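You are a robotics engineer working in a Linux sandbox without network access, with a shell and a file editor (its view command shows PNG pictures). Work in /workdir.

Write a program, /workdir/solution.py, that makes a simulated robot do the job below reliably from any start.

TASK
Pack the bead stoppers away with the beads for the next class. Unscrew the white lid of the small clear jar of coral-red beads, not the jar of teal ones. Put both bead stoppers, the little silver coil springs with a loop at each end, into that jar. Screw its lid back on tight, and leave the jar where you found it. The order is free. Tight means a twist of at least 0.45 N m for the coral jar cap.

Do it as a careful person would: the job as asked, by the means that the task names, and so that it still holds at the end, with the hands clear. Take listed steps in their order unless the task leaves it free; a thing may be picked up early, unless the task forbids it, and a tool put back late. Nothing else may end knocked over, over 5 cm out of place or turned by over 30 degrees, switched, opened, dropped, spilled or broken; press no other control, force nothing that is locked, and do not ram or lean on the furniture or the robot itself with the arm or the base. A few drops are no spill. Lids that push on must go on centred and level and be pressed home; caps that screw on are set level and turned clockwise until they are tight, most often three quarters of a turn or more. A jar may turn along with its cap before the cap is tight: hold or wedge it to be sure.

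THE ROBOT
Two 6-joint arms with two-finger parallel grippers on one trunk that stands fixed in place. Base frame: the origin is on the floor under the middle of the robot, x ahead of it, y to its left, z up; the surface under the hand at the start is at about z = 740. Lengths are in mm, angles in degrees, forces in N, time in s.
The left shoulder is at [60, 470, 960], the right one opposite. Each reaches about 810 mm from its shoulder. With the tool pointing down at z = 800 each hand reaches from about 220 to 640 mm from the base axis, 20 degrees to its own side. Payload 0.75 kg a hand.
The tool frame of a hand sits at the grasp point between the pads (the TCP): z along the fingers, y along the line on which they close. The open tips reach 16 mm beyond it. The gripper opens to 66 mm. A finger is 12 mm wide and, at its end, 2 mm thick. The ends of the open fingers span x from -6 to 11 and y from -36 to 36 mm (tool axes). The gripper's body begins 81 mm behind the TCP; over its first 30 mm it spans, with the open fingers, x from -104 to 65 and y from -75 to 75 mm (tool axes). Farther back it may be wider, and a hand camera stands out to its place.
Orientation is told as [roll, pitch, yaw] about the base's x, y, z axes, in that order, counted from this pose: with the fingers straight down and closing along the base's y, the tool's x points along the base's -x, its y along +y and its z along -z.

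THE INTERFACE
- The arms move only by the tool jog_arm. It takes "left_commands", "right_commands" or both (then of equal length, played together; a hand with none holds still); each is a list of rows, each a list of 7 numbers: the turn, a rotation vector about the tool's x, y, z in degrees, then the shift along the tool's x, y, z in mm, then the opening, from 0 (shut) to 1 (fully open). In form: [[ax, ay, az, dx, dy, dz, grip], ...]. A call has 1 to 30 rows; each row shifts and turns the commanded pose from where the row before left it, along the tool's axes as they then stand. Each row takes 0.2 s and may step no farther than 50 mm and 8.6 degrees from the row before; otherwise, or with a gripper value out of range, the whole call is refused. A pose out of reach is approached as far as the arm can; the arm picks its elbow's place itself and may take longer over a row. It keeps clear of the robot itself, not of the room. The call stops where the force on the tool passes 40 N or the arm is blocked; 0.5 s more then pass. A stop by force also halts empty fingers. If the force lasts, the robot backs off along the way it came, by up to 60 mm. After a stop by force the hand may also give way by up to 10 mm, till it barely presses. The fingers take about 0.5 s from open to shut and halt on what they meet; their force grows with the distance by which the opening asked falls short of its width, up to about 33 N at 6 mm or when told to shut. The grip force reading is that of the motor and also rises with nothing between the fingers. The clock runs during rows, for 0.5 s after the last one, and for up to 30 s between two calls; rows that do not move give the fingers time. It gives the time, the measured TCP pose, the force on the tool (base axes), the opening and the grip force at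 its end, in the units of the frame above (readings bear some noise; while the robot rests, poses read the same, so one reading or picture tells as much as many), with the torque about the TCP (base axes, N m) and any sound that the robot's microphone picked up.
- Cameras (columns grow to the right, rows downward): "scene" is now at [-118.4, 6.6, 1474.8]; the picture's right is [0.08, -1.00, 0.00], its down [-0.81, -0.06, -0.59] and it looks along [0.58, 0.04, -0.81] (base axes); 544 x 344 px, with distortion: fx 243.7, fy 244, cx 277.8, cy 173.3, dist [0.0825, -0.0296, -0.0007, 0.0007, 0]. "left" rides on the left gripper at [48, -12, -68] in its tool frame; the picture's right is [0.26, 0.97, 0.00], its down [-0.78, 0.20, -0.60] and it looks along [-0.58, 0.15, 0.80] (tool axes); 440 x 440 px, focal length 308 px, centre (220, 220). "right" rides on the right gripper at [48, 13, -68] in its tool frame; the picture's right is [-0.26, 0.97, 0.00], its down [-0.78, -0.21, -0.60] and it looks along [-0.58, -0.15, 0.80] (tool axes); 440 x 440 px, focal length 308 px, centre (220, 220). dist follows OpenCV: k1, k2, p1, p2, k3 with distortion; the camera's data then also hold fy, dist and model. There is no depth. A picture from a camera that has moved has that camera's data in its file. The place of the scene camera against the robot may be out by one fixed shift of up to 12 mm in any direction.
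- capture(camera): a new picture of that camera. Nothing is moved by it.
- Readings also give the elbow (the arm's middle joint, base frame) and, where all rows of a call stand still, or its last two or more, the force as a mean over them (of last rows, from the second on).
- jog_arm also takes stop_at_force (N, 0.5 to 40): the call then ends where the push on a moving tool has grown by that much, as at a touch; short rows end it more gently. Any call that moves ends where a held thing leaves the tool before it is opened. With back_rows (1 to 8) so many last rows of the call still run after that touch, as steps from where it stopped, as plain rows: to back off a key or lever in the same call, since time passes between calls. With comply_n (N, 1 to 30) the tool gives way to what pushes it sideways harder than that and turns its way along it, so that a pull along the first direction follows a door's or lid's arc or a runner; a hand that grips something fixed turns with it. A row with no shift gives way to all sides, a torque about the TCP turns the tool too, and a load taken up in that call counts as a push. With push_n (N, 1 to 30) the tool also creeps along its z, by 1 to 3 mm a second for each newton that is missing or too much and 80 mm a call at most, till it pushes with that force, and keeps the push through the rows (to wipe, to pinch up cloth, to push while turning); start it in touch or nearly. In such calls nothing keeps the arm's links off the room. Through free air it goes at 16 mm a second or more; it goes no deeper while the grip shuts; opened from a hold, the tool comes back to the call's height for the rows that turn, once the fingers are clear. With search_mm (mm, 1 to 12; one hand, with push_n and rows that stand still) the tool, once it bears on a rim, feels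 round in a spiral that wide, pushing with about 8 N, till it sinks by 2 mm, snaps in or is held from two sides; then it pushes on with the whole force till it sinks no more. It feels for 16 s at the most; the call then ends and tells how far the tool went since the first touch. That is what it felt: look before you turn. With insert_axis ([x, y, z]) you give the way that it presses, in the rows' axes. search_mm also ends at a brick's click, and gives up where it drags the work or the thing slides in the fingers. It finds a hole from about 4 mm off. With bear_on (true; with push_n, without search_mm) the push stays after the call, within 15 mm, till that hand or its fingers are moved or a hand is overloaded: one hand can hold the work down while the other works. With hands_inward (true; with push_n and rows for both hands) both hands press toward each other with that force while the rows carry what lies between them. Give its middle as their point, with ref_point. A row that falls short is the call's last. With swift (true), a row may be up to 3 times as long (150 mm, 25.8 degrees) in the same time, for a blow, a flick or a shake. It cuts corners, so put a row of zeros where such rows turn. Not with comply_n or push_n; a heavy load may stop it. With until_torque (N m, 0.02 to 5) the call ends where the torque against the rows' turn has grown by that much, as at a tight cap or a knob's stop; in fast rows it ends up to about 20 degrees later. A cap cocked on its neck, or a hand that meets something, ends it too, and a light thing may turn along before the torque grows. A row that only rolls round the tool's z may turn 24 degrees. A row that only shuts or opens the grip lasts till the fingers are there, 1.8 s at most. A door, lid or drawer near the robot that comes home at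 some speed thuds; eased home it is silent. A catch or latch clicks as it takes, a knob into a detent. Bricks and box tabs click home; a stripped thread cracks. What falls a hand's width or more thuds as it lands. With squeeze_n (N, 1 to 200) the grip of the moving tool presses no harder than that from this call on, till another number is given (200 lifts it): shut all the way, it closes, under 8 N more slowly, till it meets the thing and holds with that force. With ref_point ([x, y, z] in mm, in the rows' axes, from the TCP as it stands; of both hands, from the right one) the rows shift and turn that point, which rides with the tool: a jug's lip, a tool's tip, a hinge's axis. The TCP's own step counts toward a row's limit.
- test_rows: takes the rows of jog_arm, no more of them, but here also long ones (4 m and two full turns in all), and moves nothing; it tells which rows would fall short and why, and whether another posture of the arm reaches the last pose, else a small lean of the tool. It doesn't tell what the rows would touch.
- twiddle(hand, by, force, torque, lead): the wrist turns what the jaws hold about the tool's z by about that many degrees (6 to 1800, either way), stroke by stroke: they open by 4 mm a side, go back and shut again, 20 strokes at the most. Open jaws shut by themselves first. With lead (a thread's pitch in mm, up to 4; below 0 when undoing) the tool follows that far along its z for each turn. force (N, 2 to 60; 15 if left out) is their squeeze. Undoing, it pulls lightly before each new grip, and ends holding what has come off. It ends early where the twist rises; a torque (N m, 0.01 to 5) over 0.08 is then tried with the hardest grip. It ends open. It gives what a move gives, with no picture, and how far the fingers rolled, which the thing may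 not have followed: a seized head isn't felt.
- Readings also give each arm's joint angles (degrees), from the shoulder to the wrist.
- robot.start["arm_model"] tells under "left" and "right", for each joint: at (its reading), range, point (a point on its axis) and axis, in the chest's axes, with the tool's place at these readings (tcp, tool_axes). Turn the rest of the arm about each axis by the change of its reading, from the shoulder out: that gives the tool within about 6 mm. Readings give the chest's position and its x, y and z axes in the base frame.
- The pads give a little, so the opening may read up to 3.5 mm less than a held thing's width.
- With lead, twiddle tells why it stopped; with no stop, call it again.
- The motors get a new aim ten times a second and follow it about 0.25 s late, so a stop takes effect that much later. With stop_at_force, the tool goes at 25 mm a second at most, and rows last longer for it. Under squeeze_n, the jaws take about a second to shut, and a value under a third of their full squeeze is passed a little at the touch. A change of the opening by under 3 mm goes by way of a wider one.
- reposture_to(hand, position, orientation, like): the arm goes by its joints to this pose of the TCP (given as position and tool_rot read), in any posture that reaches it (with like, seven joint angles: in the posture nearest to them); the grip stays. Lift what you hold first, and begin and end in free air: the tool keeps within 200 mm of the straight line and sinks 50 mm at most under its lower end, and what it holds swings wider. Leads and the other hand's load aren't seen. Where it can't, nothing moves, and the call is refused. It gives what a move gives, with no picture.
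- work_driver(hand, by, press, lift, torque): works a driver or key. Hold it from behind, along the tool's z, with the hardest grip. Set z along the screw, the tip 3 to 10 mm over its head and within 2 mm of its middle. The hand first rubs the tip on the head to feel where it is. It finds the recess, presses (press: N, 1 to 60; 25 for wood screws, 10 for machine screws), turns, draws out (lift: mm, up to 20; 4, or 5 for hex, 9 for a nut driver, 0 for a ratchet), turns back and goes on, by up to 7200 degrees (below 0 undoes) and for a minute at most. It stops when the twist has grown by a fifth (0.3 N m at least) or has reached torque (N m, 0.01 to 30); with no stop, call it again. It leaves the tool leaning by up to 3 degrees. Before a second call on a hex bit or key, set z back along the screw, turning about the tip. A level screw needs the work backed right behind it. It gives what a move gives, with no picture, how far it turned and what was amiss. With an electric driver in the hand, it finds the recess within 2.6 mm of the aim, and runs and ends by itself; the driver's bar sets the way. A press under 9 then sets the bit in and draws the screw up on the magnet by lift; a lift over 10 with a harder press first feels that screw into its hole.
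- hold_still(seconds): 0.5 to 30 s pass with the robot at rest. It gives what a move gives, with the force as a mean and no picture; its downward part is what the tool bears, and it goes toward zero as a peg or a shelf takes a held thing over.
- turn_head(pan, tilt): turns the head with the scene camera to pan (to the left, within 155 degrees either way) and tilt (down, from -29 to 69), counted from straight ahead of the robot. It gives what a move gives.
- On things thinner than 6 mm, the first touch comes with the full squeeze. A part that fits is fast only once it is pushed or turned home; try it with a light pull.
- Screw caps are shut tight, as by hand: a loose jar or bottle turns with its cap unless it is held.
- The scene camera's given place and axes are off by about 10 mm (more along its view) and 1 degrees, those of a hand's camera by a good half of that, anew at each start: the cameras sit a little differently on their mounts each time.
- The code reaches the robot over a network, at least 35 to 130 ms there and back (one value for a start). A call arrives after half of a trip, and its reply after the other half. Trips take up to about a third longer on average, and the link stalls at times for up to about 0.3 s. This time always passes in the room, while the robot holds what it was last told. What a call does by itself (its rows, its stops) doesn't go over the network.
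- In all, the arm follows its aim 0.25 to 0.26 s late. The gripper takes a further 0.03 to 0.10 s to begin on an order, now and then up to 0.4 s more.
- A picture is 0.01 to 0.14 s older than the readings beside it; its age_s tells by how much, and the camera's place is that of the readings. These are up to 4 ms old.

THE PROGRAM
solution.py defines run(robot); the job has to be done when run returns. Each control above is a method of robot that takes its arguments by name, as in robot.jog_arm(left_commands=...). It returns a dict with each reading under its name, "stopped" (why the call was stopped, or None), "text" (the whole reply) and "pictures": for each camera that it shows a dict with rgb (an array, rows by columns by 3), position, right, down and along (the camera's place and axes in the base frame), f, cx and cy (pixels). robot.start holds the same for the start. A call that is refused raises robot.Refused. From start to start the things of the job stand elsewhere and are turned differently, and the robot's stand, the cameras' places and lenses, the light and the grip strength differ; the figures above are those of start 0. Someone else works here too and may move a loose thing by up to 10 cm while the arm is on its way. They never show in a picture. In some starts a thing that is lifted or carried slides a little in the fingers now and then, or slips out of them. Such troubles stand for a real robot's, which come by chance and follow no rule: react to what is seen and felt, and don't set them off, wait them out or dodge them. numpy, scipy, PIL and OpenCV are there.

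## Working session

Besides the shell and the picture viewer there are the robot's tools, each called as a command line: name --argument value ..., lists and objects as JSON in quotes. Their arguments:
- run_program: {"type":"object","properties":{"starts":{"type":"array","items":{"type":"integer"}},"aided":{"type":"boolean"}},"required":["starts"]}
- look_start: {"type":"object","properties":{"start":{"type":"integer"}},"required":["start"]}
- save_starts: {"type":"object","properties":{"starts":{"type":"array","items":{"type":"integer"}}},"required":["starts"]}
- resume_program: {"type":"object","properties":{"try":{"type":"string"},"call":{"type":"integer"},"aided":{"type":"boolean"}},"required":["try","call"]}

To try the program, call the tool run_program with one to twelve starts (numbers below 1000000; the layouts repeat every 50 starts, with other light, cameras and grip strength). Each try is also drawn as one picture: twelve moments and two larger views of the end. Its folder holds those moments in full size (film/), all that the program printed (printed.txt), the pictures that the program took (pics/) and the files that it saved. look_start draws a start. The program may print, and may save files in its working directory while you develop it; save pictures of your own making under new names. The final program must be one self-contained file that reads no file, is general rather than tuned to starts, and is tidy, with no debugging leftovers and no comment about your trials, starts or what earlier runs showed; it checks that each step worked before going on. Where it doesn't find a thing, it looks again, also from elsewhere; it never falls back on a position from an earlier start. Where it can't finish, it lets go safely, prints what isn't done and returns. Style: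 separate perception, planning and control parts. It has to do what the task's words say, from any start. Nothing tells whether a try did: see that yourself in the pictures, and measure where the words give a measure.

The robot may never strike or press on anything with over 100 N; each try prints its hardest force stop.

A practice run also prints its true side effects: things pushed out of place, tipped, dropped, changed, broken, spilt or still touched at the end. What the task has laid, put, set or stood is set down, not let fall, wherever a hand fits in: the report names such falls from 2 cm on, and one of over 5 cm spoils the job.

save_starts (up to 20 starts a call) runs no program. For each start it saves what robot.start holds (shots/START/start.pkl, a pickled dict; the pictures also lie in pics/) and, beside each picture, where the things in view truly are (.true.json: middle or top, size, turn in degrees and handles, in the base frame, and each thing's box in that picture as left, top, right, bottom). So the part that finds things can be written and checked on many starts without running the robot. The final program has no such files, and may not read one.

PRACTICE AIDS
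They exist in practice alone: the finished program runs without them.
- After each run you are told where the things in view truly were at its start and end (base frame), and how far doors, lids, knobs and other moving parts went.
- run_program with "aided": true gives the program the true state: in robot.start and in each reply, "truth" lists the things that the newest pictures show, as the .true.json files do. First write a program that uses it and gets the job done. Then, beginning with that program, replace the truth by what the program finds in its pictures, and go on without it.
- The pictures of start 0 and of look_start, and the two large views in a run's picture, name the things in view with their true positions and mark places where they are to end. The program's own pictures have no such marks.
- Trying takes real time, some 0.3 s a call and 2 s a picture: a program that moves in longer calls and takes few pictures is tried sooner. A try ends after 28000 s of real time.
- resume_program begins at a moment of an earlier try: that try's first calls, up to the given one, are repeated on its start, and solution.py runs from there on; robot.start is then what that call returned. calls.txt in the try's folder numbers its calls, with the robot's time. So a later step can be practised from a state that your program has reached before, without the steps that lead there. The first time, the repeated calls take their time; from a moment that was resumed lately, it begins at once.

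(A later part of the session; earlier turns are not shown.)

View /workdir/pics/m.png

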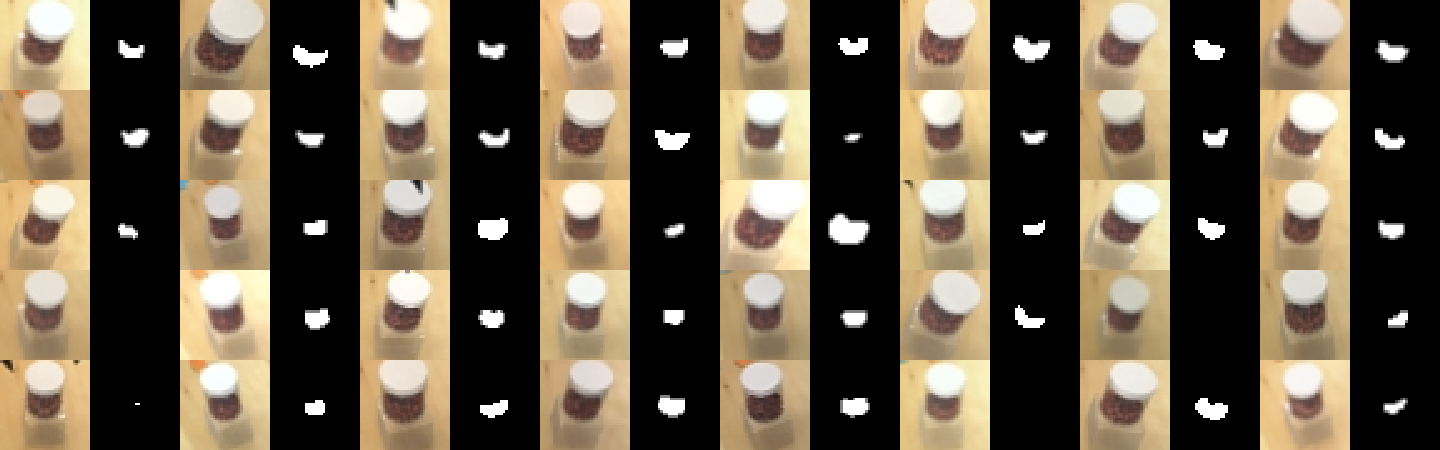

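```bash
cd /workdir && ls -la . src dev && cat src/10_head.py
```

```text
.:
total 68
drwxr-xr-x  8 agent agent  4096 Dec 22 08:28 .
drwxr-xr-x 22 root  root   4096 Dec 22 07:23 ..
drwxr-xr-x  2 agent agent  4096 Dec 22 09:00 dev
-rw-r--r--  1 agent agent   716 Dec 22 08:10 lay.py
drwxr-xr-x  2 agent agent  4096 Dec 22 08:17 pics
drwxr-xr-x  9 agent agent  4096 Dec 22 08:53 runs
drwxr-xr-x 42 agent agent  4096 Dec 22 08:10 shots
-rw-r--r--  1 agent agent 29045 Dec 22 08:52 solution.py
drwxr-xr-x  2 agent agent  4096 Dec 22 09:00 src
drwxr-xr-x  3 agent agent  4096 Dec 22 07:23 start0

dev:
total 76
drwxr-xr-x 2 agent agent  4096 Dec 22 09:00 .
drwxr-xr-x 8 agent agent  4096 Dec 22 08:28 ..
-rw-r--r-- 1 agent agent 13333 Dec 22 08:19 cams.pkl
-rw-r--r-- 1 agent agent   943 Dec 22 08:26 crops.py
-rw-r--r-- 1 agent agent   819 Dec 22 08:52 dbg.py
-rw-r--r-- 1 agent agent  2321 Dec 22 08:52 exp1.py
-rw-r--r-- 1 agent agent  1273 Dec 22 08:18 fingerfit.py
-rw-r--r-- 1 agent agent  2997 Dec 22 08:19 fingerfit2.py
-rw-r--r-- 1 agent agent   739 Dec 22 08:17 mont.py
-rw-r--r-- 1 agent agent  1549 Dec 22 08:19 pnp.py
-rw-r--r-- 1 agent agent  3050 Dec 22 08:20 probe_lib.py
-rw-r--r-- 1 agent agent  1570 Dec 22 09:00 t_cap.py
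-rw-r--r-- 1 agent agent   967 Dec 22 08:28 t_cap2.py
-rw-r--r-- 1 agent agent   894 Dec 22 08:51 t_cap3.py
-rw-r--r-- 1 agent agent   991 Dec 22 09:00 t_st.py
-rw-r--r-- 1 agent agent  1576 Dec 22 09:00 t_st2.py

src:
total 48
drwxr-xr-x 2 agent agent  4096 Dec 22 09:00 .
drwxr-xr-x 8 agent agent  4096 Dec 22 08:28 ..
-rw-r--r-- 1 agent agent  6160 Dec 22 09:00 10_head.py
-rw-r--r-- 1 agent agent 12644 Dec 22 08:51 20_perception.py
-rw-r--r-- 1 agent agent  4559 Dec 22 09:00 25_stoppers.py
-rw-r--r-- 1 agent agent  7441 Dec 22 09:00 40_control.py
"""Put the two bead stoppers into the jar of coral beads and screw its lid back on.

The left hand holds the jar from the side while the right hand turns the lid from above. The right hand keeps the lid
while the left one fetches the stoppers. Lengths are in mm, angles in degrees.
"""
import itertools

import cv2
import numpy as np
from scipy.ndimage import map_coordinates
from scipy.optimize import least_squares
from scipy.spatial.transform import Rotation

# The things of the job
TABLE_Z = 740.0
LID_RADIUS, LID_HEIGHT, LID_BEVEL = 28.5, 11.4, 0.6
JAR_RADIUS, JAR_HEIGHT = 28.0, 72.0
LID_OVER_FOOT = 69.5                    # middle of the closed lid above the jar's foot
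BEADS_OVER_FOOT = 16.0                  # middle of the beads above the jar's foot
COIL_LENGTH, COIL_RADIUS = 13.5, 4.7
LOOP_ALONG, LOOP_ACROSS, LOOP_RADII = 12.15, 3.3, (5.45, 7.6)

# The gripper, in its tool frame
FULL_OPENING = 66.0
TIP_Z = 16.0
TIP_NEAR_X, TIP_FAR_X, TIP_THICKNESS = 7.5, -2.25, 2.25
NEAR_SLOPE, FAR_SLOPE, OUTER_SLOPE, INNER_SLOPE = 0.214, 0.342, 0.407, 0.091
PAD_X = (TIP_NEAR_X + TIP_FAR_X) / 2

UP = np.array([0.0, 0.0, 1.0])
FINGERS_DOWN = np.diag([-1.0, 1.0, -1.0])


class Failure(Exception):
    """A step of the job could not be done."""


# ---------------------------------------------------------------------------------------------------------------------
# Geometry
# ---------------------------------------------------------------------------------------------------------------------

def unit(v):
    return v / np.linalg.norm(v, axis=-1, keepdims=True)


def turn(rotation_vector):
    return Rotation.from_rotvec(rotation_vector, degrees=True).as_matrix()


def turn_vector(matrix):
    return Rotation.from_matrix(matrix).as_rotvec(degrees=True)


def attitude(roll, pitch, yaw):
    return Rotation.from_euler("xyz", [roll, pitch, yaw], degrees=True).as_matrix() @ FINGERS_DOWN


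def angle_between(a, b):
    return np.degrees(np.arctan2(np.linalg.norm(np.cross(a, b)), np.dot(a, b)))


def turn_onto(a, b):
    """The smallest rotation that takes direction a to direction b."""
    normal = np.cross(a, b)
    return turn(normal / (np.linalg.norm(normal) + 1e-12) * angle_between(a, b))


def bearing(v):
    return np.degrees(np.arctan2(v[1], v[0]))


def wrapped(angle, period=360.0):
    return (angle + period / 2) % period - period / 2


class Pose:
    """A place p and axes R (as columns)."""

    def __init__(self, p, R):
        self.p, self.R = np.array(p, float), np.array(R, float)

    def __matmul__(self, other):
        return Pose(self.outward(other.p), self.R @ other.R)

    def inverse(self):
        return Pose(-self.R.T @ self.p, self.R.T)

    def outward(self, points):
        return np.asarray(points, float) @ self.R.T + self.p

    def inward(self, points):
        return (np.asarray(points, float) - self.p) @ self.R

    def shifted(self, shift):
        return Pose(self.p + shift, self.R)

    def advanced(self, distance):
        return self.shifted(self.R[:, 2] * distance)

    def rolled(self, angle):
        return Pose(self.p, self.R @ turn(UP * angle))

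    @classmethod
    def placing(cls, local_point, target, R):
        """The pose with axes R that has its local_point at target."""
        return cls(target - R @ np.asarray(local_point, float), R)


class Kinematics:
    """Forward and inverse kinematics of one arm, from the robot's own description."""

    TURN_WEIGHT = 3.0                   # mm that count as much as one degree

    def __init__(self, start, side):
        model = start["arm_model"][side]
        chest = Pose(start["chest position"], np.array(start["chest axes"]).T)
        self.moving = [i for i, (low, high) in enumerate(model["range"]) if high > low]
        self.zero = np.array(model["at"])[self.moving]
        self.limits = np.array(model["range"])[self.moving]
        self.points = chest.outward(np.array(model["point"])[self.moving])
        self.axes = unit(np.array(model["axis"])[self.moving] @ chest.R.T)
        self.tool = chest @ Pose(model["tcp"], turn(turn_vector(np.array(model["tool_axes"]).T)))
        self.shoulder, elbow, wrist = self.points[[1, 2, 4]]
        self.arm_length = np.linalg.norm(elbow - self.shoulder) + np.linalg.norm(wrist - elbow)
        self.hand_length = np.linalg.norm(self.tool.p - wrist)

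    def forward(self, joints):
        return self._pose_and_jacobian(joints)[0]

    def _pose_and_jacobian(self, joints):
        link, points, axes = Pose(np.zeros(3), np.eye(3)), [], []
        for point, axis, R in zip(self.points, self.axes, turn(self.axes * (joints - self.zero)[:, None])):
            points.append(link.outward(point))
            axes.append(link.R @ axis)
            link = link @ Pose(point - R @ point, R)
        pose, axes = link @ self.tool, np.array(axes)
        return pose, np.vstack([np.radians(np.cross(axes, pose.p - np.array(points))).T, self.TURN_WEIGHT * axes.T])

    def inverse(self, target, seed):
        """The joint angles for target that are nearest to seed."""
        joints = np.array(seed, float)
        for _ in range(80):
            pose, jacobian = self._pose_and_jacobian(joints)
            error = np.r_[target.p - pose.p, self.TURN_WEIGHT * turn_vector(target.R @ pose.R.T)]
            step = jacobian.T @ np.linalg.solve(jacobian @ jacobian.T + 0.05 * np.eye(6), error)
            joints += step * min(1.0, 12 / (np.abs(step).max() + 1e-9))
            if np.abs(error).max() < 0.02:
                break
        return joints

    def posture(self, target):
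        """The joint angles for target with the elbow up and the forearm unrolled."""
        waist = self.zero[0] + self.axes[0][2] * wrapped(
            bearing(target.p - self.shoulder) - bearing(self.points[4] - self.shoulder))
        seeds = ([waist, 35, 90, 0, wrist, roll] for wrist, roll in itertools.product((60, -50), (0, 110, -110)))
        found = [self.inverse(target, seed) for seed in seeds]
        found = [np.r_[q[:3], wrapped(q[3:])] for q in found]
        return min(found, key=lambda q: abs(q[3]) + 20 * np.linalg.norm(self.forward(q).p - target.p) + 500 * (q[2] < 12))
```

```bash
cd /workdir && cat src/20_perception.py
```

```text
# ---------------------------------------------------------------------------------------------------------------------
# Perception
# ---------------------------------------------------------------------------------------------------------------------

def stated_camera(picture):
    return Pose(picture["position"], turn(turn_vector(np.array([picture[k] for k in ("right", "down", "along")]).T)))


class View:
    """A picture with its camera's pose and, for a hand camera, the tool's pose and opening."""

    def __init__(self, picture, camera, tool=None, opening=None):
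        self.rgb = np.asarray(picture["rgb"], np.float32)
        self.camera, self.tool, self.opening = camera, tool, opening
        self.focal = np.array([picture["f"], picture.get("fy", picture["f"])])
        self.centre = np.array([picture["cx"], picture["cy"]]) - 0.5
        self.distortion = picture.get("dist")
        self.size = np.array(self.rgb.shape[1::-1])

    def project(self, points):
        local = self.camera.inward(points)
        return self.centre + self.focal * local[..., :2] / np.maximum(local[..., 2:], 1.0)

    def ray(self, pixel):
        plane = (np.asarray(pixel, float) - self.centre) / self.focal
        if self.distortion is not None:
            plane = cv2.undistortPoints(plane.reshape(1, 1, 2), np.eye(3), np.asarray(self.distortion)).ravel()
        return self.camera.R @ np.r_[plane, 1.0]

    def at_height(self, pixel, z):
        ray = self.ray(pixel)
        return self.camera.p + ray * (z - self.camera.p[2]) / min(ray[2], -1e-6)

    def depth(self, point):
        return self.camera.inward(point)[2]

    def clear_mask(self, margin=4):
        """True at the pixels that are off the picture's border and not covered by the own fingers."""
        hidden = np.ones(self.rgb.shape[:2], np.uint8)
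        hidden[1:-1, 1:-1] = 0
        if self.tool is not None:
            for side in (-1, 1):
                corners = self.project(self.tool.outward(finger_corners(self.opening, side)))
                cv2.fillConvexPoly(hidden, cv2.convexHull(np.clip(corners, -9000, 9000).round().astype(np.int32)), 1)
        return cv2.dilate(hidden, np.ones((2 * margin + 1,) * 2, np.uint8)) == 0


def sample(image, pixels):
    """The image's values at (column, row) places, interpolated."""
    if image.ndim == 3:
        return np.stack([sample(image[..., c], pixels) for c in range(image.shape[2])], -1)
    return map_coordinates(image, [pixels[..., 1], pixels[..., 0]], order=1, mode="constant")


def blurred(image, sigma):
    return cv2.GaussianBlur(image.astype(np.float32), (0, 0), sigma)


def locate_edges(image, pixels, normals, reach):
    """The strongest edge within reach along each normal, and its step across two pixels."""
    offsets = np.arange(-reach - 1, reach + 1.01, 0.25)
    profile = sample(image, pixels[:, None] + offsets[None, :, None] * normals[:, None])
    step = profile[:, 8:] - profile[:, :-8]
    step = np.linalg.norm(step, axis=2) if image.ndim == 3 else step
    offsets = offsets[4:-4]
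    peak = (step * (1 - 0.3 * (offsets / reach) ** 2)).argmax(1)
    strength = step[np.arange(len(peak)), peak]
    weight = np.clip(step - 0.7 * strength[:, None], 0, None) * (np.abs(offsets - offsets[peak, None]) < 2)
    return pixels + normals * ((weight @ offsets) / (weight.sum(1) + 1e-9))[:, None], strength


# --- The hand cameras' mounts ----------------------------------------------------------------------------------------

def finger_section(opening, side, back):
    """Corners of a finger's cross-section, that far back from its tip: near outer, near inner, far inner, far outer."""
    near, far = TIP_NEAR_X + NEAR_SLOPE * back, TIP_FAR_X - FAR_SLOPE * back
    inner, outer = opening / 2 + INNER_SLOPE * back, opening / 2 + TIP_THICKNESS + OUTER_SLOPE * back
    z = TIP_Z - back
    return np.array([[near, side * outer, z], [near, side * inner, z], [far, side * inner, z], [far, side * outer, z]])


def finger_corners(opening, side):
    return np.vstack([finger_section(opening, side, back) for back in (0, 62)])


def finger_outline(opening, count):
    """Points along the three outline edges of each fingertip, and the side of the finger of each edge."""
    along = np.linspace(0.12, 0.88, count)[:, None]
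    edges, sides = [], []
    for side in (-1, 1):
        tip, middle, base = (finger_section(opening, side, back) for back in (0, 22, 35))
        for a, b in ((middle[0], tip[0]), (tip[1], tip[2]), (tip[2], base[2])):
            edges.append(a + along * (b - a))
            sides.append(side)
    return np.array(edges), np.array(sides)


def calibrate_mount(picture, stated_mount, opening):
    """The camera's pose in the tool frame, fitted to the outline of the open fingers; None if they don't show."""
    view = View(picture, stated_mount)
    grey = view.rgb.mean(2)
    edges, sides = finger_outline(opening, 10)

    def mount(x):
        return Pose(stated_mount.p + x[:3], turn(x[3:]) @ stated_mount.R)

    def outline(x):
        view.camera = mount(x)
        pixels = view.project(edges)
        normals = unit(pixels[:, -1] - pixels[:, 0])[:, ::-1] * [-1, 1] * sides[:, None]
        return pixels.reshape(-1, 2), np.repeat(normals, edges.shape[1], 0)

    normals = outline(np.zeros(6))[1][::3]
    darkness = blurred(grey < 0.5 * np.percentile(grey, 75), 2.5)
    shifts = np.array(list(itertools.product(np.arange(-21, 22, 1.5), repeat=3)))
    pixels = view.project(edges.reshape(-1, 3)[::3] - shifts[:, None])
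    contrast = sample(darkness, pixels - 4 * normals) - sample(darkness, pixels + 4 * normals)
    x = np.r_[shifts[contrast.mean(1).argmax()], 0, 0, 0]
    for reach in (9, 5, 3, 3):
        pixels, normals = outline(x)
        found, strength = locate_edges(grey, pixels, normals, reach)
        seen = (strength > 20) & np.all((pixels > 4) & (pixels < view.size - 5), 1)

        def misses(x):
            pixels, normals = outline(x)
            return ((pixels - found) * normals).sum(1)

        x = least_squares(lambda x: np.r_[misses(x)[seen] / 0.3, x[:3] / 6, x[3:] / 0.4], x, loss="soft_l1").x
    return mount(x) if np.mean(seen & (np.abs(misses(x)) < 0.8)) > 0.75 else None


# --- The jar and its lid ---------------------------------------------------------------------------------------------

def coral_mask(view):
    red, green, blue = blurred(view.rgb, 0.8).transpose(2, 0, 1)
    return (red - green - 1.5 * np.abs(green - blue) > 0.13 * red + 5) & (red > 45)


def coral_patches(view, z):
    """Where at height z the coral patches lie that have about the size of a jar's beads; the likeliest first."""
    mask = cv2.morphologyEx(coral_mask(view).astype(np.uint8), cv2.MORPH_CLOSE, np.ones((3, 3), np.uint8))
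    _, _, stats, centres = cv2.connectedComponentsWithStats(mask)
    patches = []
    for area, centre in zip(stats[1:, cv2.CC_STAT_AREA], centres[1:]):
        point = view.at_height(centre, z)
        share = area * (view.depth(point) / view.focal[0]) ** 2 / (np.pi * JAR_RADIUS ** 2)
        if area >= 8 and 0.08 < share < 2.0 and view.ray(centre)[2] < -0.2:
            patches.append((abs(np.log(share / 0.7)), point))
    return [point for _, point in sorted(patches, key=lambda patch: patch[0])]


class Lid:
    """The lid's middle and its axis (out of its top), with the share of its outline that the picture confirmed."""

    def __init__(self, centre, axis=UP, support=0.0):
        self.centre, self.axis, self.support = np.array(centre, float), unit(np.array(axis, float)), support

    def rims(self):
        angles = np.linspace(0, 2 * np.pi, 120, endpoint=False)
        circle = np.c_[np.cos(angles), np.sin(angles), 0 * angles] @ turn_onto(UP, self.axis).T
        top = LID_HEIGHT / 2
        profile = ((LID_RADIUS, -top), (LID_RADIUS, top - LID_BEVEL), (LID_RADIUS - LID_BEVEL, top))
        return np.vstack([self.centre + radius * circle + height * self.axis for radius, height in profile])

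    def outline(self, view, count=90):
        """Evenly spread pixels along the lid's silhouette, and their outward normals."""
        hull = cv2.convexHull(view.project(self.rims()).astype(np.float32))[:, 0].astype(float)
        hull = np.vstack([hull, hull[:1]])
        length = np.r_[0, np.cumsum(np.linalg.norm(np.diff(hull, axis=0), axis=1))]
        spots = (np.arange(count) + 0.5) * length[-1] / count
        pixels = np.c_[np.interp(spots, length, hull[:, 0]), np.interp(spots, length, hull[:, 1])]
        normals = unit(np.diff(hull, axis=0)[np.searchsorted(length, spots) - 1])[:, ::-1] * [1, -1]
        return pixels, normals * np.sign(((pixels - pixels.mean(0)) * normals).sum(1, keepdims=True))

    def seen_from(self, pose):
        return Lid(pose.inward(self.centre), pose.R.T @ self.axis, self.support)

    def carried_by(self, pose):
        return Lid(pose.outward(self.centre), pose.R @ self.axis, self.support)


def search_lid(view, guess, spread):
    """The place within spread of the guess where the lid's silhouette meets the most edges around something pale."""
    depth = view.depth(guess.centre)
    radius = int(min(spread * view.focal[0] / depth, 200)) + 2
    smooth = blurred(view.rgb, 1.5)
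    across, down = (cv2.Sobel(smooth, cv2.CV_32F, dx, 1 - dx) / 8 for dx in (1, 0))
    clear = view.clear_mask() & (smooth.min(2) > 40)
    directions = np.arange(12) * np.pi / 12
    pad = 2 * radius + 2
    maps = []
    for a in directions:
        normal = np.linalg.norm(np.cos(a) * across + np.sin(a) * down, axis=2)
        tangent = np.linalg.norm(np.cos(a) * down - np.sin(a) * across, axis=2)
        maps.append(np.pad(np.where(clear, np.clip((normal - tangent) / 7, -0.2, 1), 0.25), pad, constant_values=0.2))
    middle = view.project(guess.centre)
    best = (-np.inf, guess.centre)
    step = max(0.01, 1.5 * depth / (LID_RADIUS * view.focal[0]))
    for scale in np.exp(np.arange(-1, 1.001, step * depth / spread) * spread / depth):
        pixels, normals = Lid(view.camera.p + (guess.centre - view.camera.p) * scale, guess.axis).outline(view, 60)
        bins = np.round(np.arctan2(normals[:, 1], normals[:, 0]) / np.pi * 12).astype(int) % 12
        votes = np.zeros((2 * radius + 1,) * 2, np.float32)
        corners = np.clip(pixels.round(), -radius - 1, view.size + radius).astype(int) + pad - radius
        for (column, row), k in zip(corners, bins):
            votes += maps[k][row:row + 2 * radius + 1, column:column + 2 * radius + 1]
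        if votes.max() > best[0]:
            shift = np.array(np.unravel_index(votes.argmax(), votes.shape)[::-1]) - radius
            best = (votes.max(), view.camera.p + view.ray(middle + shift) * depth * scale)
    return Lid(best[1], guess.axis)


def refine_lid(view, guess, tilt_spread):
    """The lid's pose fitted to the edges near the guess's silhouette."""
    clear = view.clear_mask().astype(np.float32)
    sideways = turn_onto(UP, guess.axis)[:, :2]

    def lid(x):
        return Lid(guess.centre + x[:3], turn(sideways @ x[3:]) @ guess.axis)

    x = np.zeros(5)
    for reach in (6, 4, 3, 2):
        pixels, normals = lid(x).outline(view)
        found, strength = locate_edges(view.rgb, pixels, normals, reach)
        visible = sample(clear, pixels) > 0.9
        seen = visible & (strength > 10)
        if seen.sum() < 20:
            return Lid(guess.centre, guess.axis)

        def misses(x):
            return (view.project(lid(x).rims()) @ normals.T).max(0) - (found * normals).sum(1)

        x = least_squares(lambda x: np.r_[misses(x)[seen] / (0.12 * reach), x[:3] / 30, x[3:] / tilt_spread], x,
                          loss="cauchy").x
    fitted = lid(x)
    fitted.support = np.sum(seen & (np.abs(misses(x)) < 0.9)) / max(visible.sum(), 45)
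    return fitted


def is_white(view, lid):
    """Whether what lies within the lid's silhouette is pale and nearly colourless."""
    pixels, _ = lid.outline(view, 30)
    inner = np.vstack([pixels.mean(0) + share * (pixels - pixels.mean(0)) for share in (0.5, 0.85)])
    colours = sample(view.rgb, inner[sample(view.clear_mask().astype(np.float32), inner) > 0.9])
    return len(colours) > 10 and np.percentile(colours.min(1) / (colours.max(1) + 1), 80) > 0.68


def find_lid(view, guess, spread, tilt_spread=5.0):
    """The white lid within spread of the guess, or None."""
    if view.depth(guess.centre) < 40:
        return None
    lid = search_lid(view, guess, spread)
    if spread > 15:
        lid = search_lid(view, lid, 8)
    lid = refine_lid(view, refine_lid(view, lid, tilt_spread), tilt_spread)
    return lid if lid.support > 0.6 and is_white(view, lid) else None
```

```bash
cd /workdir && cat src/25_stoppers.py && cat src/40_control.py && cat dev/dbg.py && cat dev/exp1.py
```

```text
# --- The stoppers ----------------------------------------------------------------------------------------------------

class Stopper:
    """The middle of a stopper's coil, the bearing of its axis and how well the picture fits a stopper."""

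    def __init__(self, centre, heading, score):
        self.centre, self.heading, self.score = np.array(centre, float), heading, score


def stopper_templates(heading, pitch, size):
    """Zero-mean filters for the coil and for each loop, at pitch mm a pixel."""
    half = int(26 * size / pitch)
    rows, columns = np.mgrid[-half:half + 1, -half:half + 1] * pitch / size
    c, s = np.cos(np.radians(heading)), np.sin(np.radians(heading))
    along, across = c * columns + s * rows, c * rows - s * columns

    def contrast(inside, around):
        return (inside / inside.sum() - around / around.sum()).astype(np.float32)

    def soft(distance):
        return np.clip(0.5 - distance / pitch, 0, 1)

    outside = np.maximum(np.abs(along) - COIL_LENGTH / 2, np.abs(across) - COIL_RADIUS)
    filters = [contrast(soft(outside + 0.4), soft(np.abs(outside - 2.6) - 1.6))]
    for end in (-1, 1):
        off_wire = np.abs(np.hypot((along - end * LOOP_ALONG) / LOOP_RADII[0], (across - LOOP_ACROSS) / LOOP_RADII[1]) - 1)
        off_wire = off_wire * np.mean(LOOP_RADII)
        beyond = outside > 1.5
        filters.append(contrast(np.exp(-(off_wire / 0.9) ** 2) * beyond, soft(np.abs(off_wire - 2.8) - 0.9) * beyond))
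    return filters


class TopView:
    """A square of a level plane as seen from above: how dark and how metallic each spot is against the wood."""

    def __init__(self, view, centre, half_width, pitch):
        steps = np.arange(-half_width, half_width + pitch / 2, pitch)
        self.points = centre + np.stack([*np.meshgrid(steps, steps), np.zeros((len(steps),) * 2)], -1)
        self.pitch = pitch
        pixels = view.project(self.points).astype(np.float32)
        self.clear = cv2.remap(view.clear_mask(2).astype(np.uint8), pixels, None, cv2.INTER_NEAREST) > 0
        self.clear &= view.camera.inward(self.points)[..., 2] > 30
        rgb = cv2.remap(view.rgb, pixels, None, cv2.INTER_LINEAR, borderMode=cv2.BORDER_REPLICATE)
        wood = cv2.medianBlur(rgb.astype(np.uint8), 2 * int(14 / pitch) + 1).astype(np.float32) + 5
        ratio = (rgb + 5) / wood
        self.dark = np.clip(1 - ratio[..., 0], -0.1, 0.7) * self.clear
        self.metal = np.clip(ratio[..., 2] - ratio[..., 0], -0.05, 0.4) * self.clear
        self.on_wood = wood[..., 0] > 1.08 * wood[..., 2]

    def match(self, heading, size=1.0):
        """How well each spot fits a stopper at that heading: the coil's part and the weaker loop's part."""
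        coil, *loops = stopper_templates(heading, self.pitch, size)
        return (cv2.filter2D(self.dark, -1, coil), np.minimum(*[cv2.filter2D(self.metal, -1, loop) for loop in loops]))

    def score(self, heading, size=1.0):
        coil, loops = self.match(heading, size)
        return np.sqrt(np.clip(coil, 0, None) * np.clip(loops + 0.01, 0, None)) * self.clear * self.on_wood


def find_stoppers(view, centre, half_width, least_score):
    """The stoppers that lie in a square about centre, at its height; the clearest first."""
    top = TopView(view, centre, half_width + 25, 1.0 if half_width > 70 else 0.6)
    headings = np.arange(0, 360, 15)
    scores = np.array([top.score(heading) for heading in headings])
    best, found = scores.max(0), []
    while best.max() > least_score:
        spot = np.unravel_index(best.argmax(), best.shape)
        found.append(Stopper(top.points[spot], headings[scores[(slice(None), *spot)].argmax()], best[spot]))
        best[np.linalg.norm(top.points - top.points[spot], axis=2) < 15] = 0
    return found


def refine_stopper(view, stopper):
    """The stopper's heading and, from its size in a close picture, its distance."""
    top = TopView(view, stopper.centre, 34, 0.4)
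    near = np.linalg.norm(top.points - stopper.centre, axis=2) < 5

    def fit(heading, size):
        score = top.score(heading, size) * near
        return score.max(), heading, size, top.points[np.unravel_index(score.argmax(), score.shape)]

    score, heading, size, point = fit(stopper.heading, 1.0)
    for sizes, turns in ((np.arange(0.86, 1.15, 0.04), (-9, 0, 9)), (np.arange(0.97, 1.035, 0.01), (-3, 0, 3))):
        score, heading, size, point = max((fit(heading + a, size * b) for a in turns for b in sizes), key=lambda f: f[0])
    return Stopper(view.camera.p + (point - view.camera.p) / size, heading, score)


# ---------------------------------------------------------------------------------------------------------------------
# Control
# ---------------------------------------------------------------------------------------------------------------------

class Rig:
    """The robot with its latest readings."""

    def __init__(self, robot):
        self.robot, self.reading = robot, dict(robot.start)

    def call(self, control, **arguments):
        reply = getattr(self.robot, control)(**arguments)
        self.reading.update({key: value for key, value in reply.items() if key != "pictures"})
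        return reply

    def picture(self, camera):
        return self.call("capture", camera=camera)["pictures"][camera]

    def scene_view(self):
        picture = self.picture("scene")
        return View(picture, stated_camera(picture))


class Arm:
    """One arm with its gripper and camera.

    Friction holds each joint still until its aim is far enough ahead of it. The arm learns that lead for both
    directions, adds it to every move and takes it back afterwards, so that the joints don't creep. The hand's true
    attitude differs from the one that is read; lean is the turn between the two, as last measured by the camera.
    """

    ROW_SHIFT, ROW_TURN, ROWS = 45.0, 8.0, 30

    def __init__(self, rig, side):
        self.rig, self.side = rig, side
        self.kinematics = Kinematics(rig.robot.start, side)
        self.lean, self.grip = np.eye(3), 1.0
        self.band_scale = np.ones(6)
        self.forget_aim()
        self.stated_mount = self.read_pose.inverse() @ stated_camera(rig.robot.start["pictures"][side])
        self.mount = None

    def read(self, name):
        return self.rig.reading[f"{self.side}_{name}"]

    @property
    def read_pose(self):
        return Pose(self.read("position"), attitude(*self.read("tool_rot")))

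    @property
    def pose(self):
        pose = self.read_pose
        return Pose(pose.p, self.lean @ pose.R)

    @property
    def joints(self):
        return self.kinematics.inverse(self.read_pose, np.array(self.read("joint angles"))[self.kinematics.moving])

    @property
    def opening(self):
        return self.read("opening")

    def as_read(self, pose):
        return Pose(pose.p, self.lean.T @ pose.R)

    def look(self):
        return View(self.rig.picture(self.side), self.pose @ self.mount, self.pose, self.opening)

    def level_by(self, lid):
        """Correct the hand's attitude by a lid that is known to be level; gives the lid in the corrected frame."""
        in_hand = lid.seen_from(self.pose)
        self.lean = turn_onto(lid.axis, UP) @ self.lean
        return in_hand.carried_by(self.pose)

    def _dead_band(self):
        reach = np.linalg.norm((self.pose.p - self.kinematics.shoulder)[:2])
        return np.array([0.1, 0.5 + 0.0012 * reach, 0.4, 0.28, 0.3, 0.15])

    def _rows(self, aims):
        """Rows through these aims, none of them longer than a row may be."""
        rows = []
        for aim in aims:
            start, spin = self.aim, turn_vector(aim.R @ self.aim.R.T)
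            count = int(max(np.linalg.norm(aim.p - start.p) / self.ROW_SHIFT, np.linalg.norm(spin) / self.ROW_TURN)) + 1
            for share in np.arange(1, count + 1) / count:
                following = Pose(start.p + share * (aim.p - start.p), turn(share * spin) @ start.R)
                step = self.aim.inverse() @ following
                rows.append([*turn_vector(step.R), *step.p, self.grip])
                self.aim = following
        return rows

    def play(self, rows, **options):
        """Run rows; gives the reason if they were stopped."""
        for first in range(0, len(rows), self.ROWS):
            batch = np.array(rows[first:first + self.ROWS], float).tolist()
            reply = self.rig.call("jog_arm", **{f"{self.side}_commands": batch}, **options)
            if reply["stopped"]:
                self.forget_aim()
                return reply["stopped"]
        return None

    def forget_aim(self):
        self.aim, self.idle_lead = self.read_pose, np.zeros(6)

    def _follow(self, path, **options):
        """Go through a list of joint angles, allowing for friction, and learn from where the joints come to rest."""
        band, start = self._dead_band() * self.band_scale, self.joints
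        aims, previous, way = [], start, np.zeros(6)
        for joints in path:
            way = np.clip(way + (joints - previous) / 0.08, -1, 1)
            aims.append(self.kinematics.forward(joints + self.idle_lead + band * way))
            previous = joints
        aims += [aims[-1], aims[-1], self.kinematics.forward(previous + self.idle_lead)]
        stopped = self.play(self._rows(aims), **options)
        if not stopped:
            short = np.where(np.abs(way) > 0.99, previous - self.joints, 0.0)
            widening = np.where(np.abs(previous - start) < 3, 0.4 * short * way, 0.0)
            scale = np.clip(self.band_scale + widening / self._dead_band(), 0.6, 1.6)
            self.idle_lead += 0.9 * short - (scale - self.band_scale) * self._dead_band() * way
            self.band_scale = scale
        return stopped

    def move(self, target, step=25.0, **options):
        """Move along a straight line, by step mm a row."""
        start, target = self.read_pose, self.as_read(target)
        spin = turn_vector(target.R @ start.R.T)
        count = int(max(np.linalg.norm(target.p - start.p) / step, np.linalg.norm(spin) / 6.5)) + 1
        path = [self.joints]
        for share in np.arange(1, count + 1) / count:
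            waypoint = Pose(start.p + share * (target.p - start.p), turn(share * spin) @ start.R)
            path.append(self.kinematics.inverse(waypoint, path[-1]))
        return self._follow(path[1:], **options)

    def swing(self, target):
        """Move by the joints into the arm's plain posture for target."""
        start, goal = self.joints, self.kinematics.posture(self.as_read(target))
        here, there = self.read_pose, self.as_read(target)
        count = int(max(np.abs(goal - start).max() / 6, np.linalg.norm(there.p - here.p) / 28,
                        np.linalg.norm(turn_vector(there.R @ here.R.T)) / 6)) + 1
        return self._follow([start + (goal - start) * share for share in np.arange(1, count + 1) / count])

    def settle(self, target, within=1.2, step=25.0, tries=6):
        """Move straight to target and correct what is left; tells whether it got there."""
        for _ in range(tries):
            miss = self.pose.inverse() @ target
            if np.linalg.norm(miss.p) < within and np.linalg.norm(turn_vector(miss.R)) < 0.6 * within:
                return True
            if self.move(target, step):
                return False
        return np.linalg.norm(self.pose.p - target.p) < 2.5 * within

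    def roll(self, angle, lead=0.0, pace=7.5, **options):
        """Turn the wrist about the tool's z, going along it by lead mm for each whole turn."""
        count = int(abs(angle) / pace) + 1
        step = Pose(UP * lead * angle / 360 / count, turn(UP * angle / count))
        for _ in range(count):
            self.aim = self.aim @ step
        return self.play([[0, 0, angle / count, *step.p, self.grip]] * count, **options)

    def set_grip(self, opening, squeeze=200):
        self.grip = float(np.clip(opening / FULL_OPENING, 0, 1))
        self.play([[0, 0, 0, 0, 0, 0, self.grip]] * 2, squeeze_n=squeeze)


import pickle as _pk, re as _re
np.set_printoptions(suppress=True, linewidth=220, precision=1)
LOG = []
def say(*a): print(*a)
def tr(rig, name): return [t for t in rig.reading.get('truth', []) if t['name'] == name]
def trs(rig):
    return ' '.join(f"{n[-7:]}{t['centre']}y{t['yaw']:.0f}t{t['tilt']}".replace('.0', '') for n in ('coral bead jar', 'coral jar cap', 'spring bead stopper') for t in tr(rig, n))
_look = Arm.look
def _logged_look(self):
    v = _look(self)
    LOG.append(dict(side=self.side, rgb=v.rgb.astype(np.uint8), cam=(v.camera.p, v.camera.R), tool=(v.tool.p, v.tool.R), opening=v.opening,
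                    f=v.focal[0], truth=self.rig.reading.get('truth'), time=self.rig.reading['time'], lean=self.lean))
    return v
Arm.look = _logged_look
def dump(): _pk.dump(LOG, open('views.pkl', 'wb'))


def run(robot):
    try: exp(robot)
    finally: dump()
def exp(robot):
    rig=Rig(robot); L,R=Arm(rig,'left'),Arm(rig,'right')
    for a in (L,R): a.mount=calibrate_mount(robot.start['pictures'][a.side],a.stated_mount,66)
    J=np.array(tr(rig,'coral jar cap')[0]['centre'])
    R.move(Pose(J+[0,0,130],FINGERS_DOWN))
    lid=R.level_by(find_lid(R.look(),Lid(J),30)); say('R lid',lid.centre-J,turn_vector(R.lean))
    S=attitude(0,-90,bearing(J-L.kinematics.shoulder)); at=[PAD_X,0,3]
    ll=Lid(J)
    hold=lambda: Pose.placing(at,ll.centre-UP*39,S)
    L.swing(hold().advanced(-130).shifted(UP*70))
    for back,spread in ((100,None),(60,30),(25,8),(0,8),(0,6)):
        if spread:
            ll=L.level_by(find_lid(L.look(),ll,spread)); say('L lid',ll.centre-J,turn_vector(L.lean),L.pose.inward(ll.centre),round(ll.support,2))
        t=rig.reading['time']; ok=L.settle(hold().advanced(-back),4 if back>50 else 1.2); say('  settle',ok,L.pose.p-hold().advanced(-back).p,round(rig.reading['time']-t,1))
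    L.set_grip(0); say('held',L.opening,L.read('grip_force'),trs(rig))
    l2=find_lid(L.look(),ll,6); say('L lid',l2.centre-J,l2.axis*57.3,L.pose.inward(l2.centre))
    R.settle(Pose(lid.centre+UP*55,FINGERS_DOWN),3)
    for q6 in (-160,-80,0,80,160):
        R.roll(q6-R.joints[5],pace=20); lid=find_lid(R.look(),lid,12); say('R roll',q6,lid.centre-J,lid.axis*57.3,round(lid.support,2))
    at=[0,0,9.3]
    for back in (20,0,0):
        T=Pose.placing(at,lid.centre,turn_onto(-R.pose.R[:,2],lid.axis)@R.pose.R).advanced(-back)
        t=rig.reading['time']; ok=R.settle(T,1.0); 
        lid=find_lid(R.look(),lid,6); h=lid.seen_from(R.pose); say('R lid',ok,round(rig.reading['time']-t,1),R.pose.p-T.p,h.centre,h.axis*57.3,round(lid.support,2))
    rig.picture('scene')
    R.set_grip(0); say('cap',R.opening,R.read('grip_force'),trs(rig))
    for i in range(8):
        st=R.roll(-40,3.0)
        lid=find_lid(R.look(),lid,6) or lid; h=lid.seen_from(R.pose)
        say(round(R.joints[5]),st,R.read('ft_force'),R.read('ft_torque'),R.pose.p,h.centre,h.axis*57.3,trs(rig))
    L.look()
    for i in range(3):
        st=R.move(R.pose.advanced(-4))
        lid=find_lid(R.look(),lid,6) or lid; h=lid.seen_from(R.pose)
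        say('pull',st,R.read('ft_force'),R.pose.p,h.centre,h.axis*57.3,trs(rig))
    L.look()
```

```bash
cd /workdir && ls runs runs/007_start0 runs/007_start0/film && cat runs/007_start0/printed.txt | cut -c1-260 | head -50 && cat dev/t_cap.py dev/t_st2.py
```

```text
runs:
002_start1
004_start0
005_start0
005_start8
006_start0
006_start58
007_start0

runs/007_start0:
calls.txt
film
film.png
pics
printed.txt
solution.py
views.pkl

runs/007_start0/film:
00_0s.png
01_9s.png
02_15s.png
03_25s.png
04_32s.png
05_37s.png
06_42s.png
07_47s.png
08_48s.png
09_59s.png
10_66s.png
11_71s.png
R lid [-0.7  2.5 -1.3] [ 3.5 -0.6  0. ]
  settle True [ 2.4  0.7 -0.5] 1.6
L lid [6.4 7.1 8.8] [0.8 2.2 0. ] [-48.7   4.1  97.6] 0.99
  settle True [-1.1  1.  -1.5] 1.7
L lid [5.5 6.5 9.4] [0.8 2.  0. ] [-38.8  -0.2  64.3] 0.97
  settle True [ 0.9  0.7 -0.7] 6.4
L lid [4.2 5.6 9.6] [0.9 1.7 0. ] [-37.4  -2.1  28.4] 0.96
  settle True [-1.  -0.4 -0.5] 3.5
L lid [ 3.6  5.5 10.1] [ 0.4  1.6 -0. ] [-37.3   0.6   3.2] 0.74
  settle True [-0.4 -0.2 -1. ] 0.0
held 52.2 33.3 ead jar[350, -150, 836]y-90t0 jar cap[350, -150, 870]y-90t0 stopper[439, 37, 745]y-92t0
L lid [ 3.3  6.  10.3] [ 0.2  0.8 57.3] [-36.9  -0.    3.3]
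R roll -160 [-0.8 -1.6  1.1] [ 3.1 -2.6 57.2] 0.98
R roll -80 [-0.2 -0.4  1.9] [ 2.5 -2.4 57.2] 0.94
R roll 0 [ 1.2 -0.9  2.8] [ 1.5 -3.2 57.2] 0.86
R roll 80 [ 1.3 -2.2  2.6] [ 0.7 -1.3 57.3] 0.96
R roll 160 [ 0.1 -2.5  4.1] [ 1.4 -4.1 57.1] 0.9
R lid True 6.3 [0.8 0.  2. ] [-0.6 -0.3 29.6] [  0.7  -0.4 -57.3] 0.94
R lid True 2.4 [-0.2  0.1 -0.2] [-0.9  1.3  8.4] [  0.8   0.1 -57.3] 0.99
R lid True 3.3 [0.4 0.6 0. ] [-0.6 -0.3  8.6] [  0.1  -0.1 -57.3] 0.99
cap 58.8 33.0 ead jar[351, -149, 843]y-90t0 jar cap[351, -149, 876]y-90t0
118 None [-1.1, -0.2, 3.6] [-0.06, 0.34, -0.17] [ 353.2 -153.7  885.7] [-0.6 -0.   8.5] [ -0.1   0.1 -57.3] ead jar[352, -149, 843]y-90t0 jar cap[352, -149, 877]y-51t0
77 None [0.4, 1.6, 2.6] [-0.1, -0.16, -0.08] [ 353.4 -153.5  885.8] [-0.6 -0.   8.6] [  0.4   0.  -57.3] ead jar[352, -149, 843]y-90t1 jar cap[352, -149, 877]y-11t1
38 None [-6.4, -5.2, -0.7] [0.55, -0.5, -0.13] [ 353.3 -153.3  886.2] [-0.6 -0.   8.6] [  0.3   0.1 -57.3] ead jar[352, -149, 842]y-90t1 jar cap[352, -149, 877]y29t1
-2 None [-3.4, -3.0, 2.4] [0.22, 0.04, -0.16] [ 353.1 -153.   886.8] [-0.6 -0.   8.6] [  0.6  -0.3 -57.3] ead jar[352, -149, 843]y-90t1 jar cap[352, -149, 878]y69t1 stopper[439, 37, 745]y-92t0
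-42 None [-10.0, -9.1, -0.5] [0.56, -0.54, -0.11] [ 353.2 -152.7  887.2] [-0.6 -0.   8.5] [  0.8  -0.2 -57.3] ead jar[352, -149, 843]y-90t1 jar cap[352, -149, 878]y109t1 stopper[418, 144, 745]y5t0 stopper[439, 37, 745]y-92t0
-82 None [-1.7, -1.1, 1.2] [0.28, -0.07, -0.14] [ 353.4 -152.5  887.6] [-0.5 -0.   8.5] [  1.   -0.2 -57.3] ead jar[352, -149, 843]y-90t1 jar cap[353, -149, 879]y149t1 stopper[418, 144, 745]y5t0
-123 None [-3.2, -2.7, -0.7] [0.4, -0.38, -0.13] [ 353.3 -152.8  887.9] [-0.6  0.   8.6] [  1.2   0.5 -57.3] ead jar[352, -149, 842]y-90t1 jar cap[353, -149, 879]y-170t1
-163 None [-1.4, -1.4, 0.0] [0.34, -0.39, 0.01] [ 353.4 -152.9  888.1] [-0.6 -0.   8.4] [  0.5   0.3 -57.3] ead jar[352, -149, 842]y-90t1 jar cap[353, -149, 879]y-130t1
pull None [3.1, 3.8, -7.5] [ 352.5 -154.5  892.5] [-0.6 -0.   8.5] [  0.7   0.3 -57.3] ead jar[351, -149, 843]y-90t1 jar cap[352, -150, 885]y-130t1
pull None [-0.3, -0.5, -8.8] [ 352.7 -154.5  896.3] [-0.6 -0.   8.5] [  0.7   0.3 -57.3] ead jar[351, -150, 843]y-90t1 jar cap[352, -150, 887]y-130t1
pull None [-0.8, -0.8, -8.8] [ 353.  -154.1  901.2] [-0.6 -0.   8.5] [  0.8   0.3 -57.3] ead jar[352, -150, 844]y-90t1 jar cap[352, -150, 892]y-130t1
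import sys,pickle,json,time,glob
exec(open('../src/10_head.py').read()+open('../src/20_perception.py').read()+open('../src/25_stoppers.py').read())
np.set_printoptions(suppress=True,linewidth=200,precision=1)
def draw(view,lid):
    im=view.rgb.astype(np.uint8).copy()
    im[~view.clear_mask(1)]//=2
    if lid:
        for u in lid.outline(view)[0]: cv2.circle(im,tuple(np.round(u).astype(int)),0,(0,160,0),1)
    return im
def handview(st,side,pic,m,op=66):
    sm=Pose(st[side+'_position'],attitude(*st[side+'_tool_rot'])).inverse()@stated_camera(st['pictures'][side])
    if m is None: m=calibrate_mount(st['pictures'][side],sm,66)
    tool=stated_camera(pic)@sm.inverse()
    return View(pic,tool@m,tool,op),m
if __name__=='__main__':
  ims=[]
  for s in range(40):
    st=pickle.load(open(f'../shots/{s}/start.pkl','rb'))
    J=np.array([t for t in json.load(open(f'../shots/{s}/pics/000_scene.true.json'))['things'] if t['name']=='coral jar cap'][0]['centre'])
    v=View(st['pictures']['scene'],stated_camera(st['pictures']['scene']))
    c=coral_patches(v,815)
    t=time.time()
    vr,m=handview(st,'right',st['pictures']['right'],None); vl,ml=handview(st,'left',st['pictures']['left'],None)
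    t1=time.time()
    lid=find_lid(vr,Lid(J),50)
    print(s,len(c),(c[0]-J)[:2] if c else None,'|',None if not lid else (lid.centre-J,lid.axis*57.3,round(lid.support,2)),vr.project(J).round(),round(t1-t,1),round(time.time()-t1,1))
    ims.append(draw(vr,lid)[:240])
  cv2.imwrite('../pics/m.png',np.vstack([np.hstack(ims[i:i+4]) for i in range(0,16,4)])[...,::-1])
from t_cap import *
tp=[];fp=[];tiles=[]
for s in range(40):
    st=pickle.load(open(f'../shots/{s}/start.pkl','rb'))
    T=json.load(open(f'../shots/{s}/pics/000_left.true.json'))['things']
    S=[t for t in T if 'stopper' in t['name'] and 'box' in t]
    v,m=handview(st,'left',st['pictures']['left'],None)
    F=find_stoppers(v,np.array([420,100,745.]),220,0.035)
    hit=[0]*len(S); o=[]
    for f in F:
        u=v.project(f.centre); k=[i for i,t in enumerate(S) if t['box'][0]<u[0]<t['box'][2] and t['box'][1]<u[1]<t['box'][3]]
        if k: hit[k[0]]=max(hit[k[0]],f.score)
        else: o.append((f.score,f.centre))
    tp+=hit; fp.append(max([a for a,_ in o]+[0]))
    J=np.array([t for t in T if t['name']=='coral jar cap'][0]['centre']) if any(t['name']=='coral jar cap' for t in T) else None
    if fp[-1]>.06: print(s,np.round(np.array(hit)*100),[(round(a*100),c[:2].round()) for a,c in o[:2]])
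    vs=View(st['pictures']['scene'],stated_camera(st['pictures']['scene']))
    b=[t for t in json.load(open(f'../shots/{s}/pics/000_scene.true.json'))['things'] if t['name']=='coral bead jar'][0]['box']
    c=((b[0]+b[2])/2,(b[1]+b[3])/2)
    a=cv2.getRectSubPix(vs.rgb.astype(np.uint8),(36,36),c); mm=cv2.getRectSubPix(coral_mask(vs).astype(np.uint8)*255,(36,36),c)
    tiles.append(cv2.resize(np.hstack([a,np.dstack([mm]*3)]),None,fx=2.5,fy=2.5,interpolation=cv2.INTER_NEAREST))
print(np.sort(np.round(np.array(tp)*100))); print(np.sort(np.round(np.array(fp)*100)))
cv2.imwrite('../pics/m.png',np.vstack([np.hstack(tiles[i:i+8]) for i in range(0,40,8)])[...,::-1])
```

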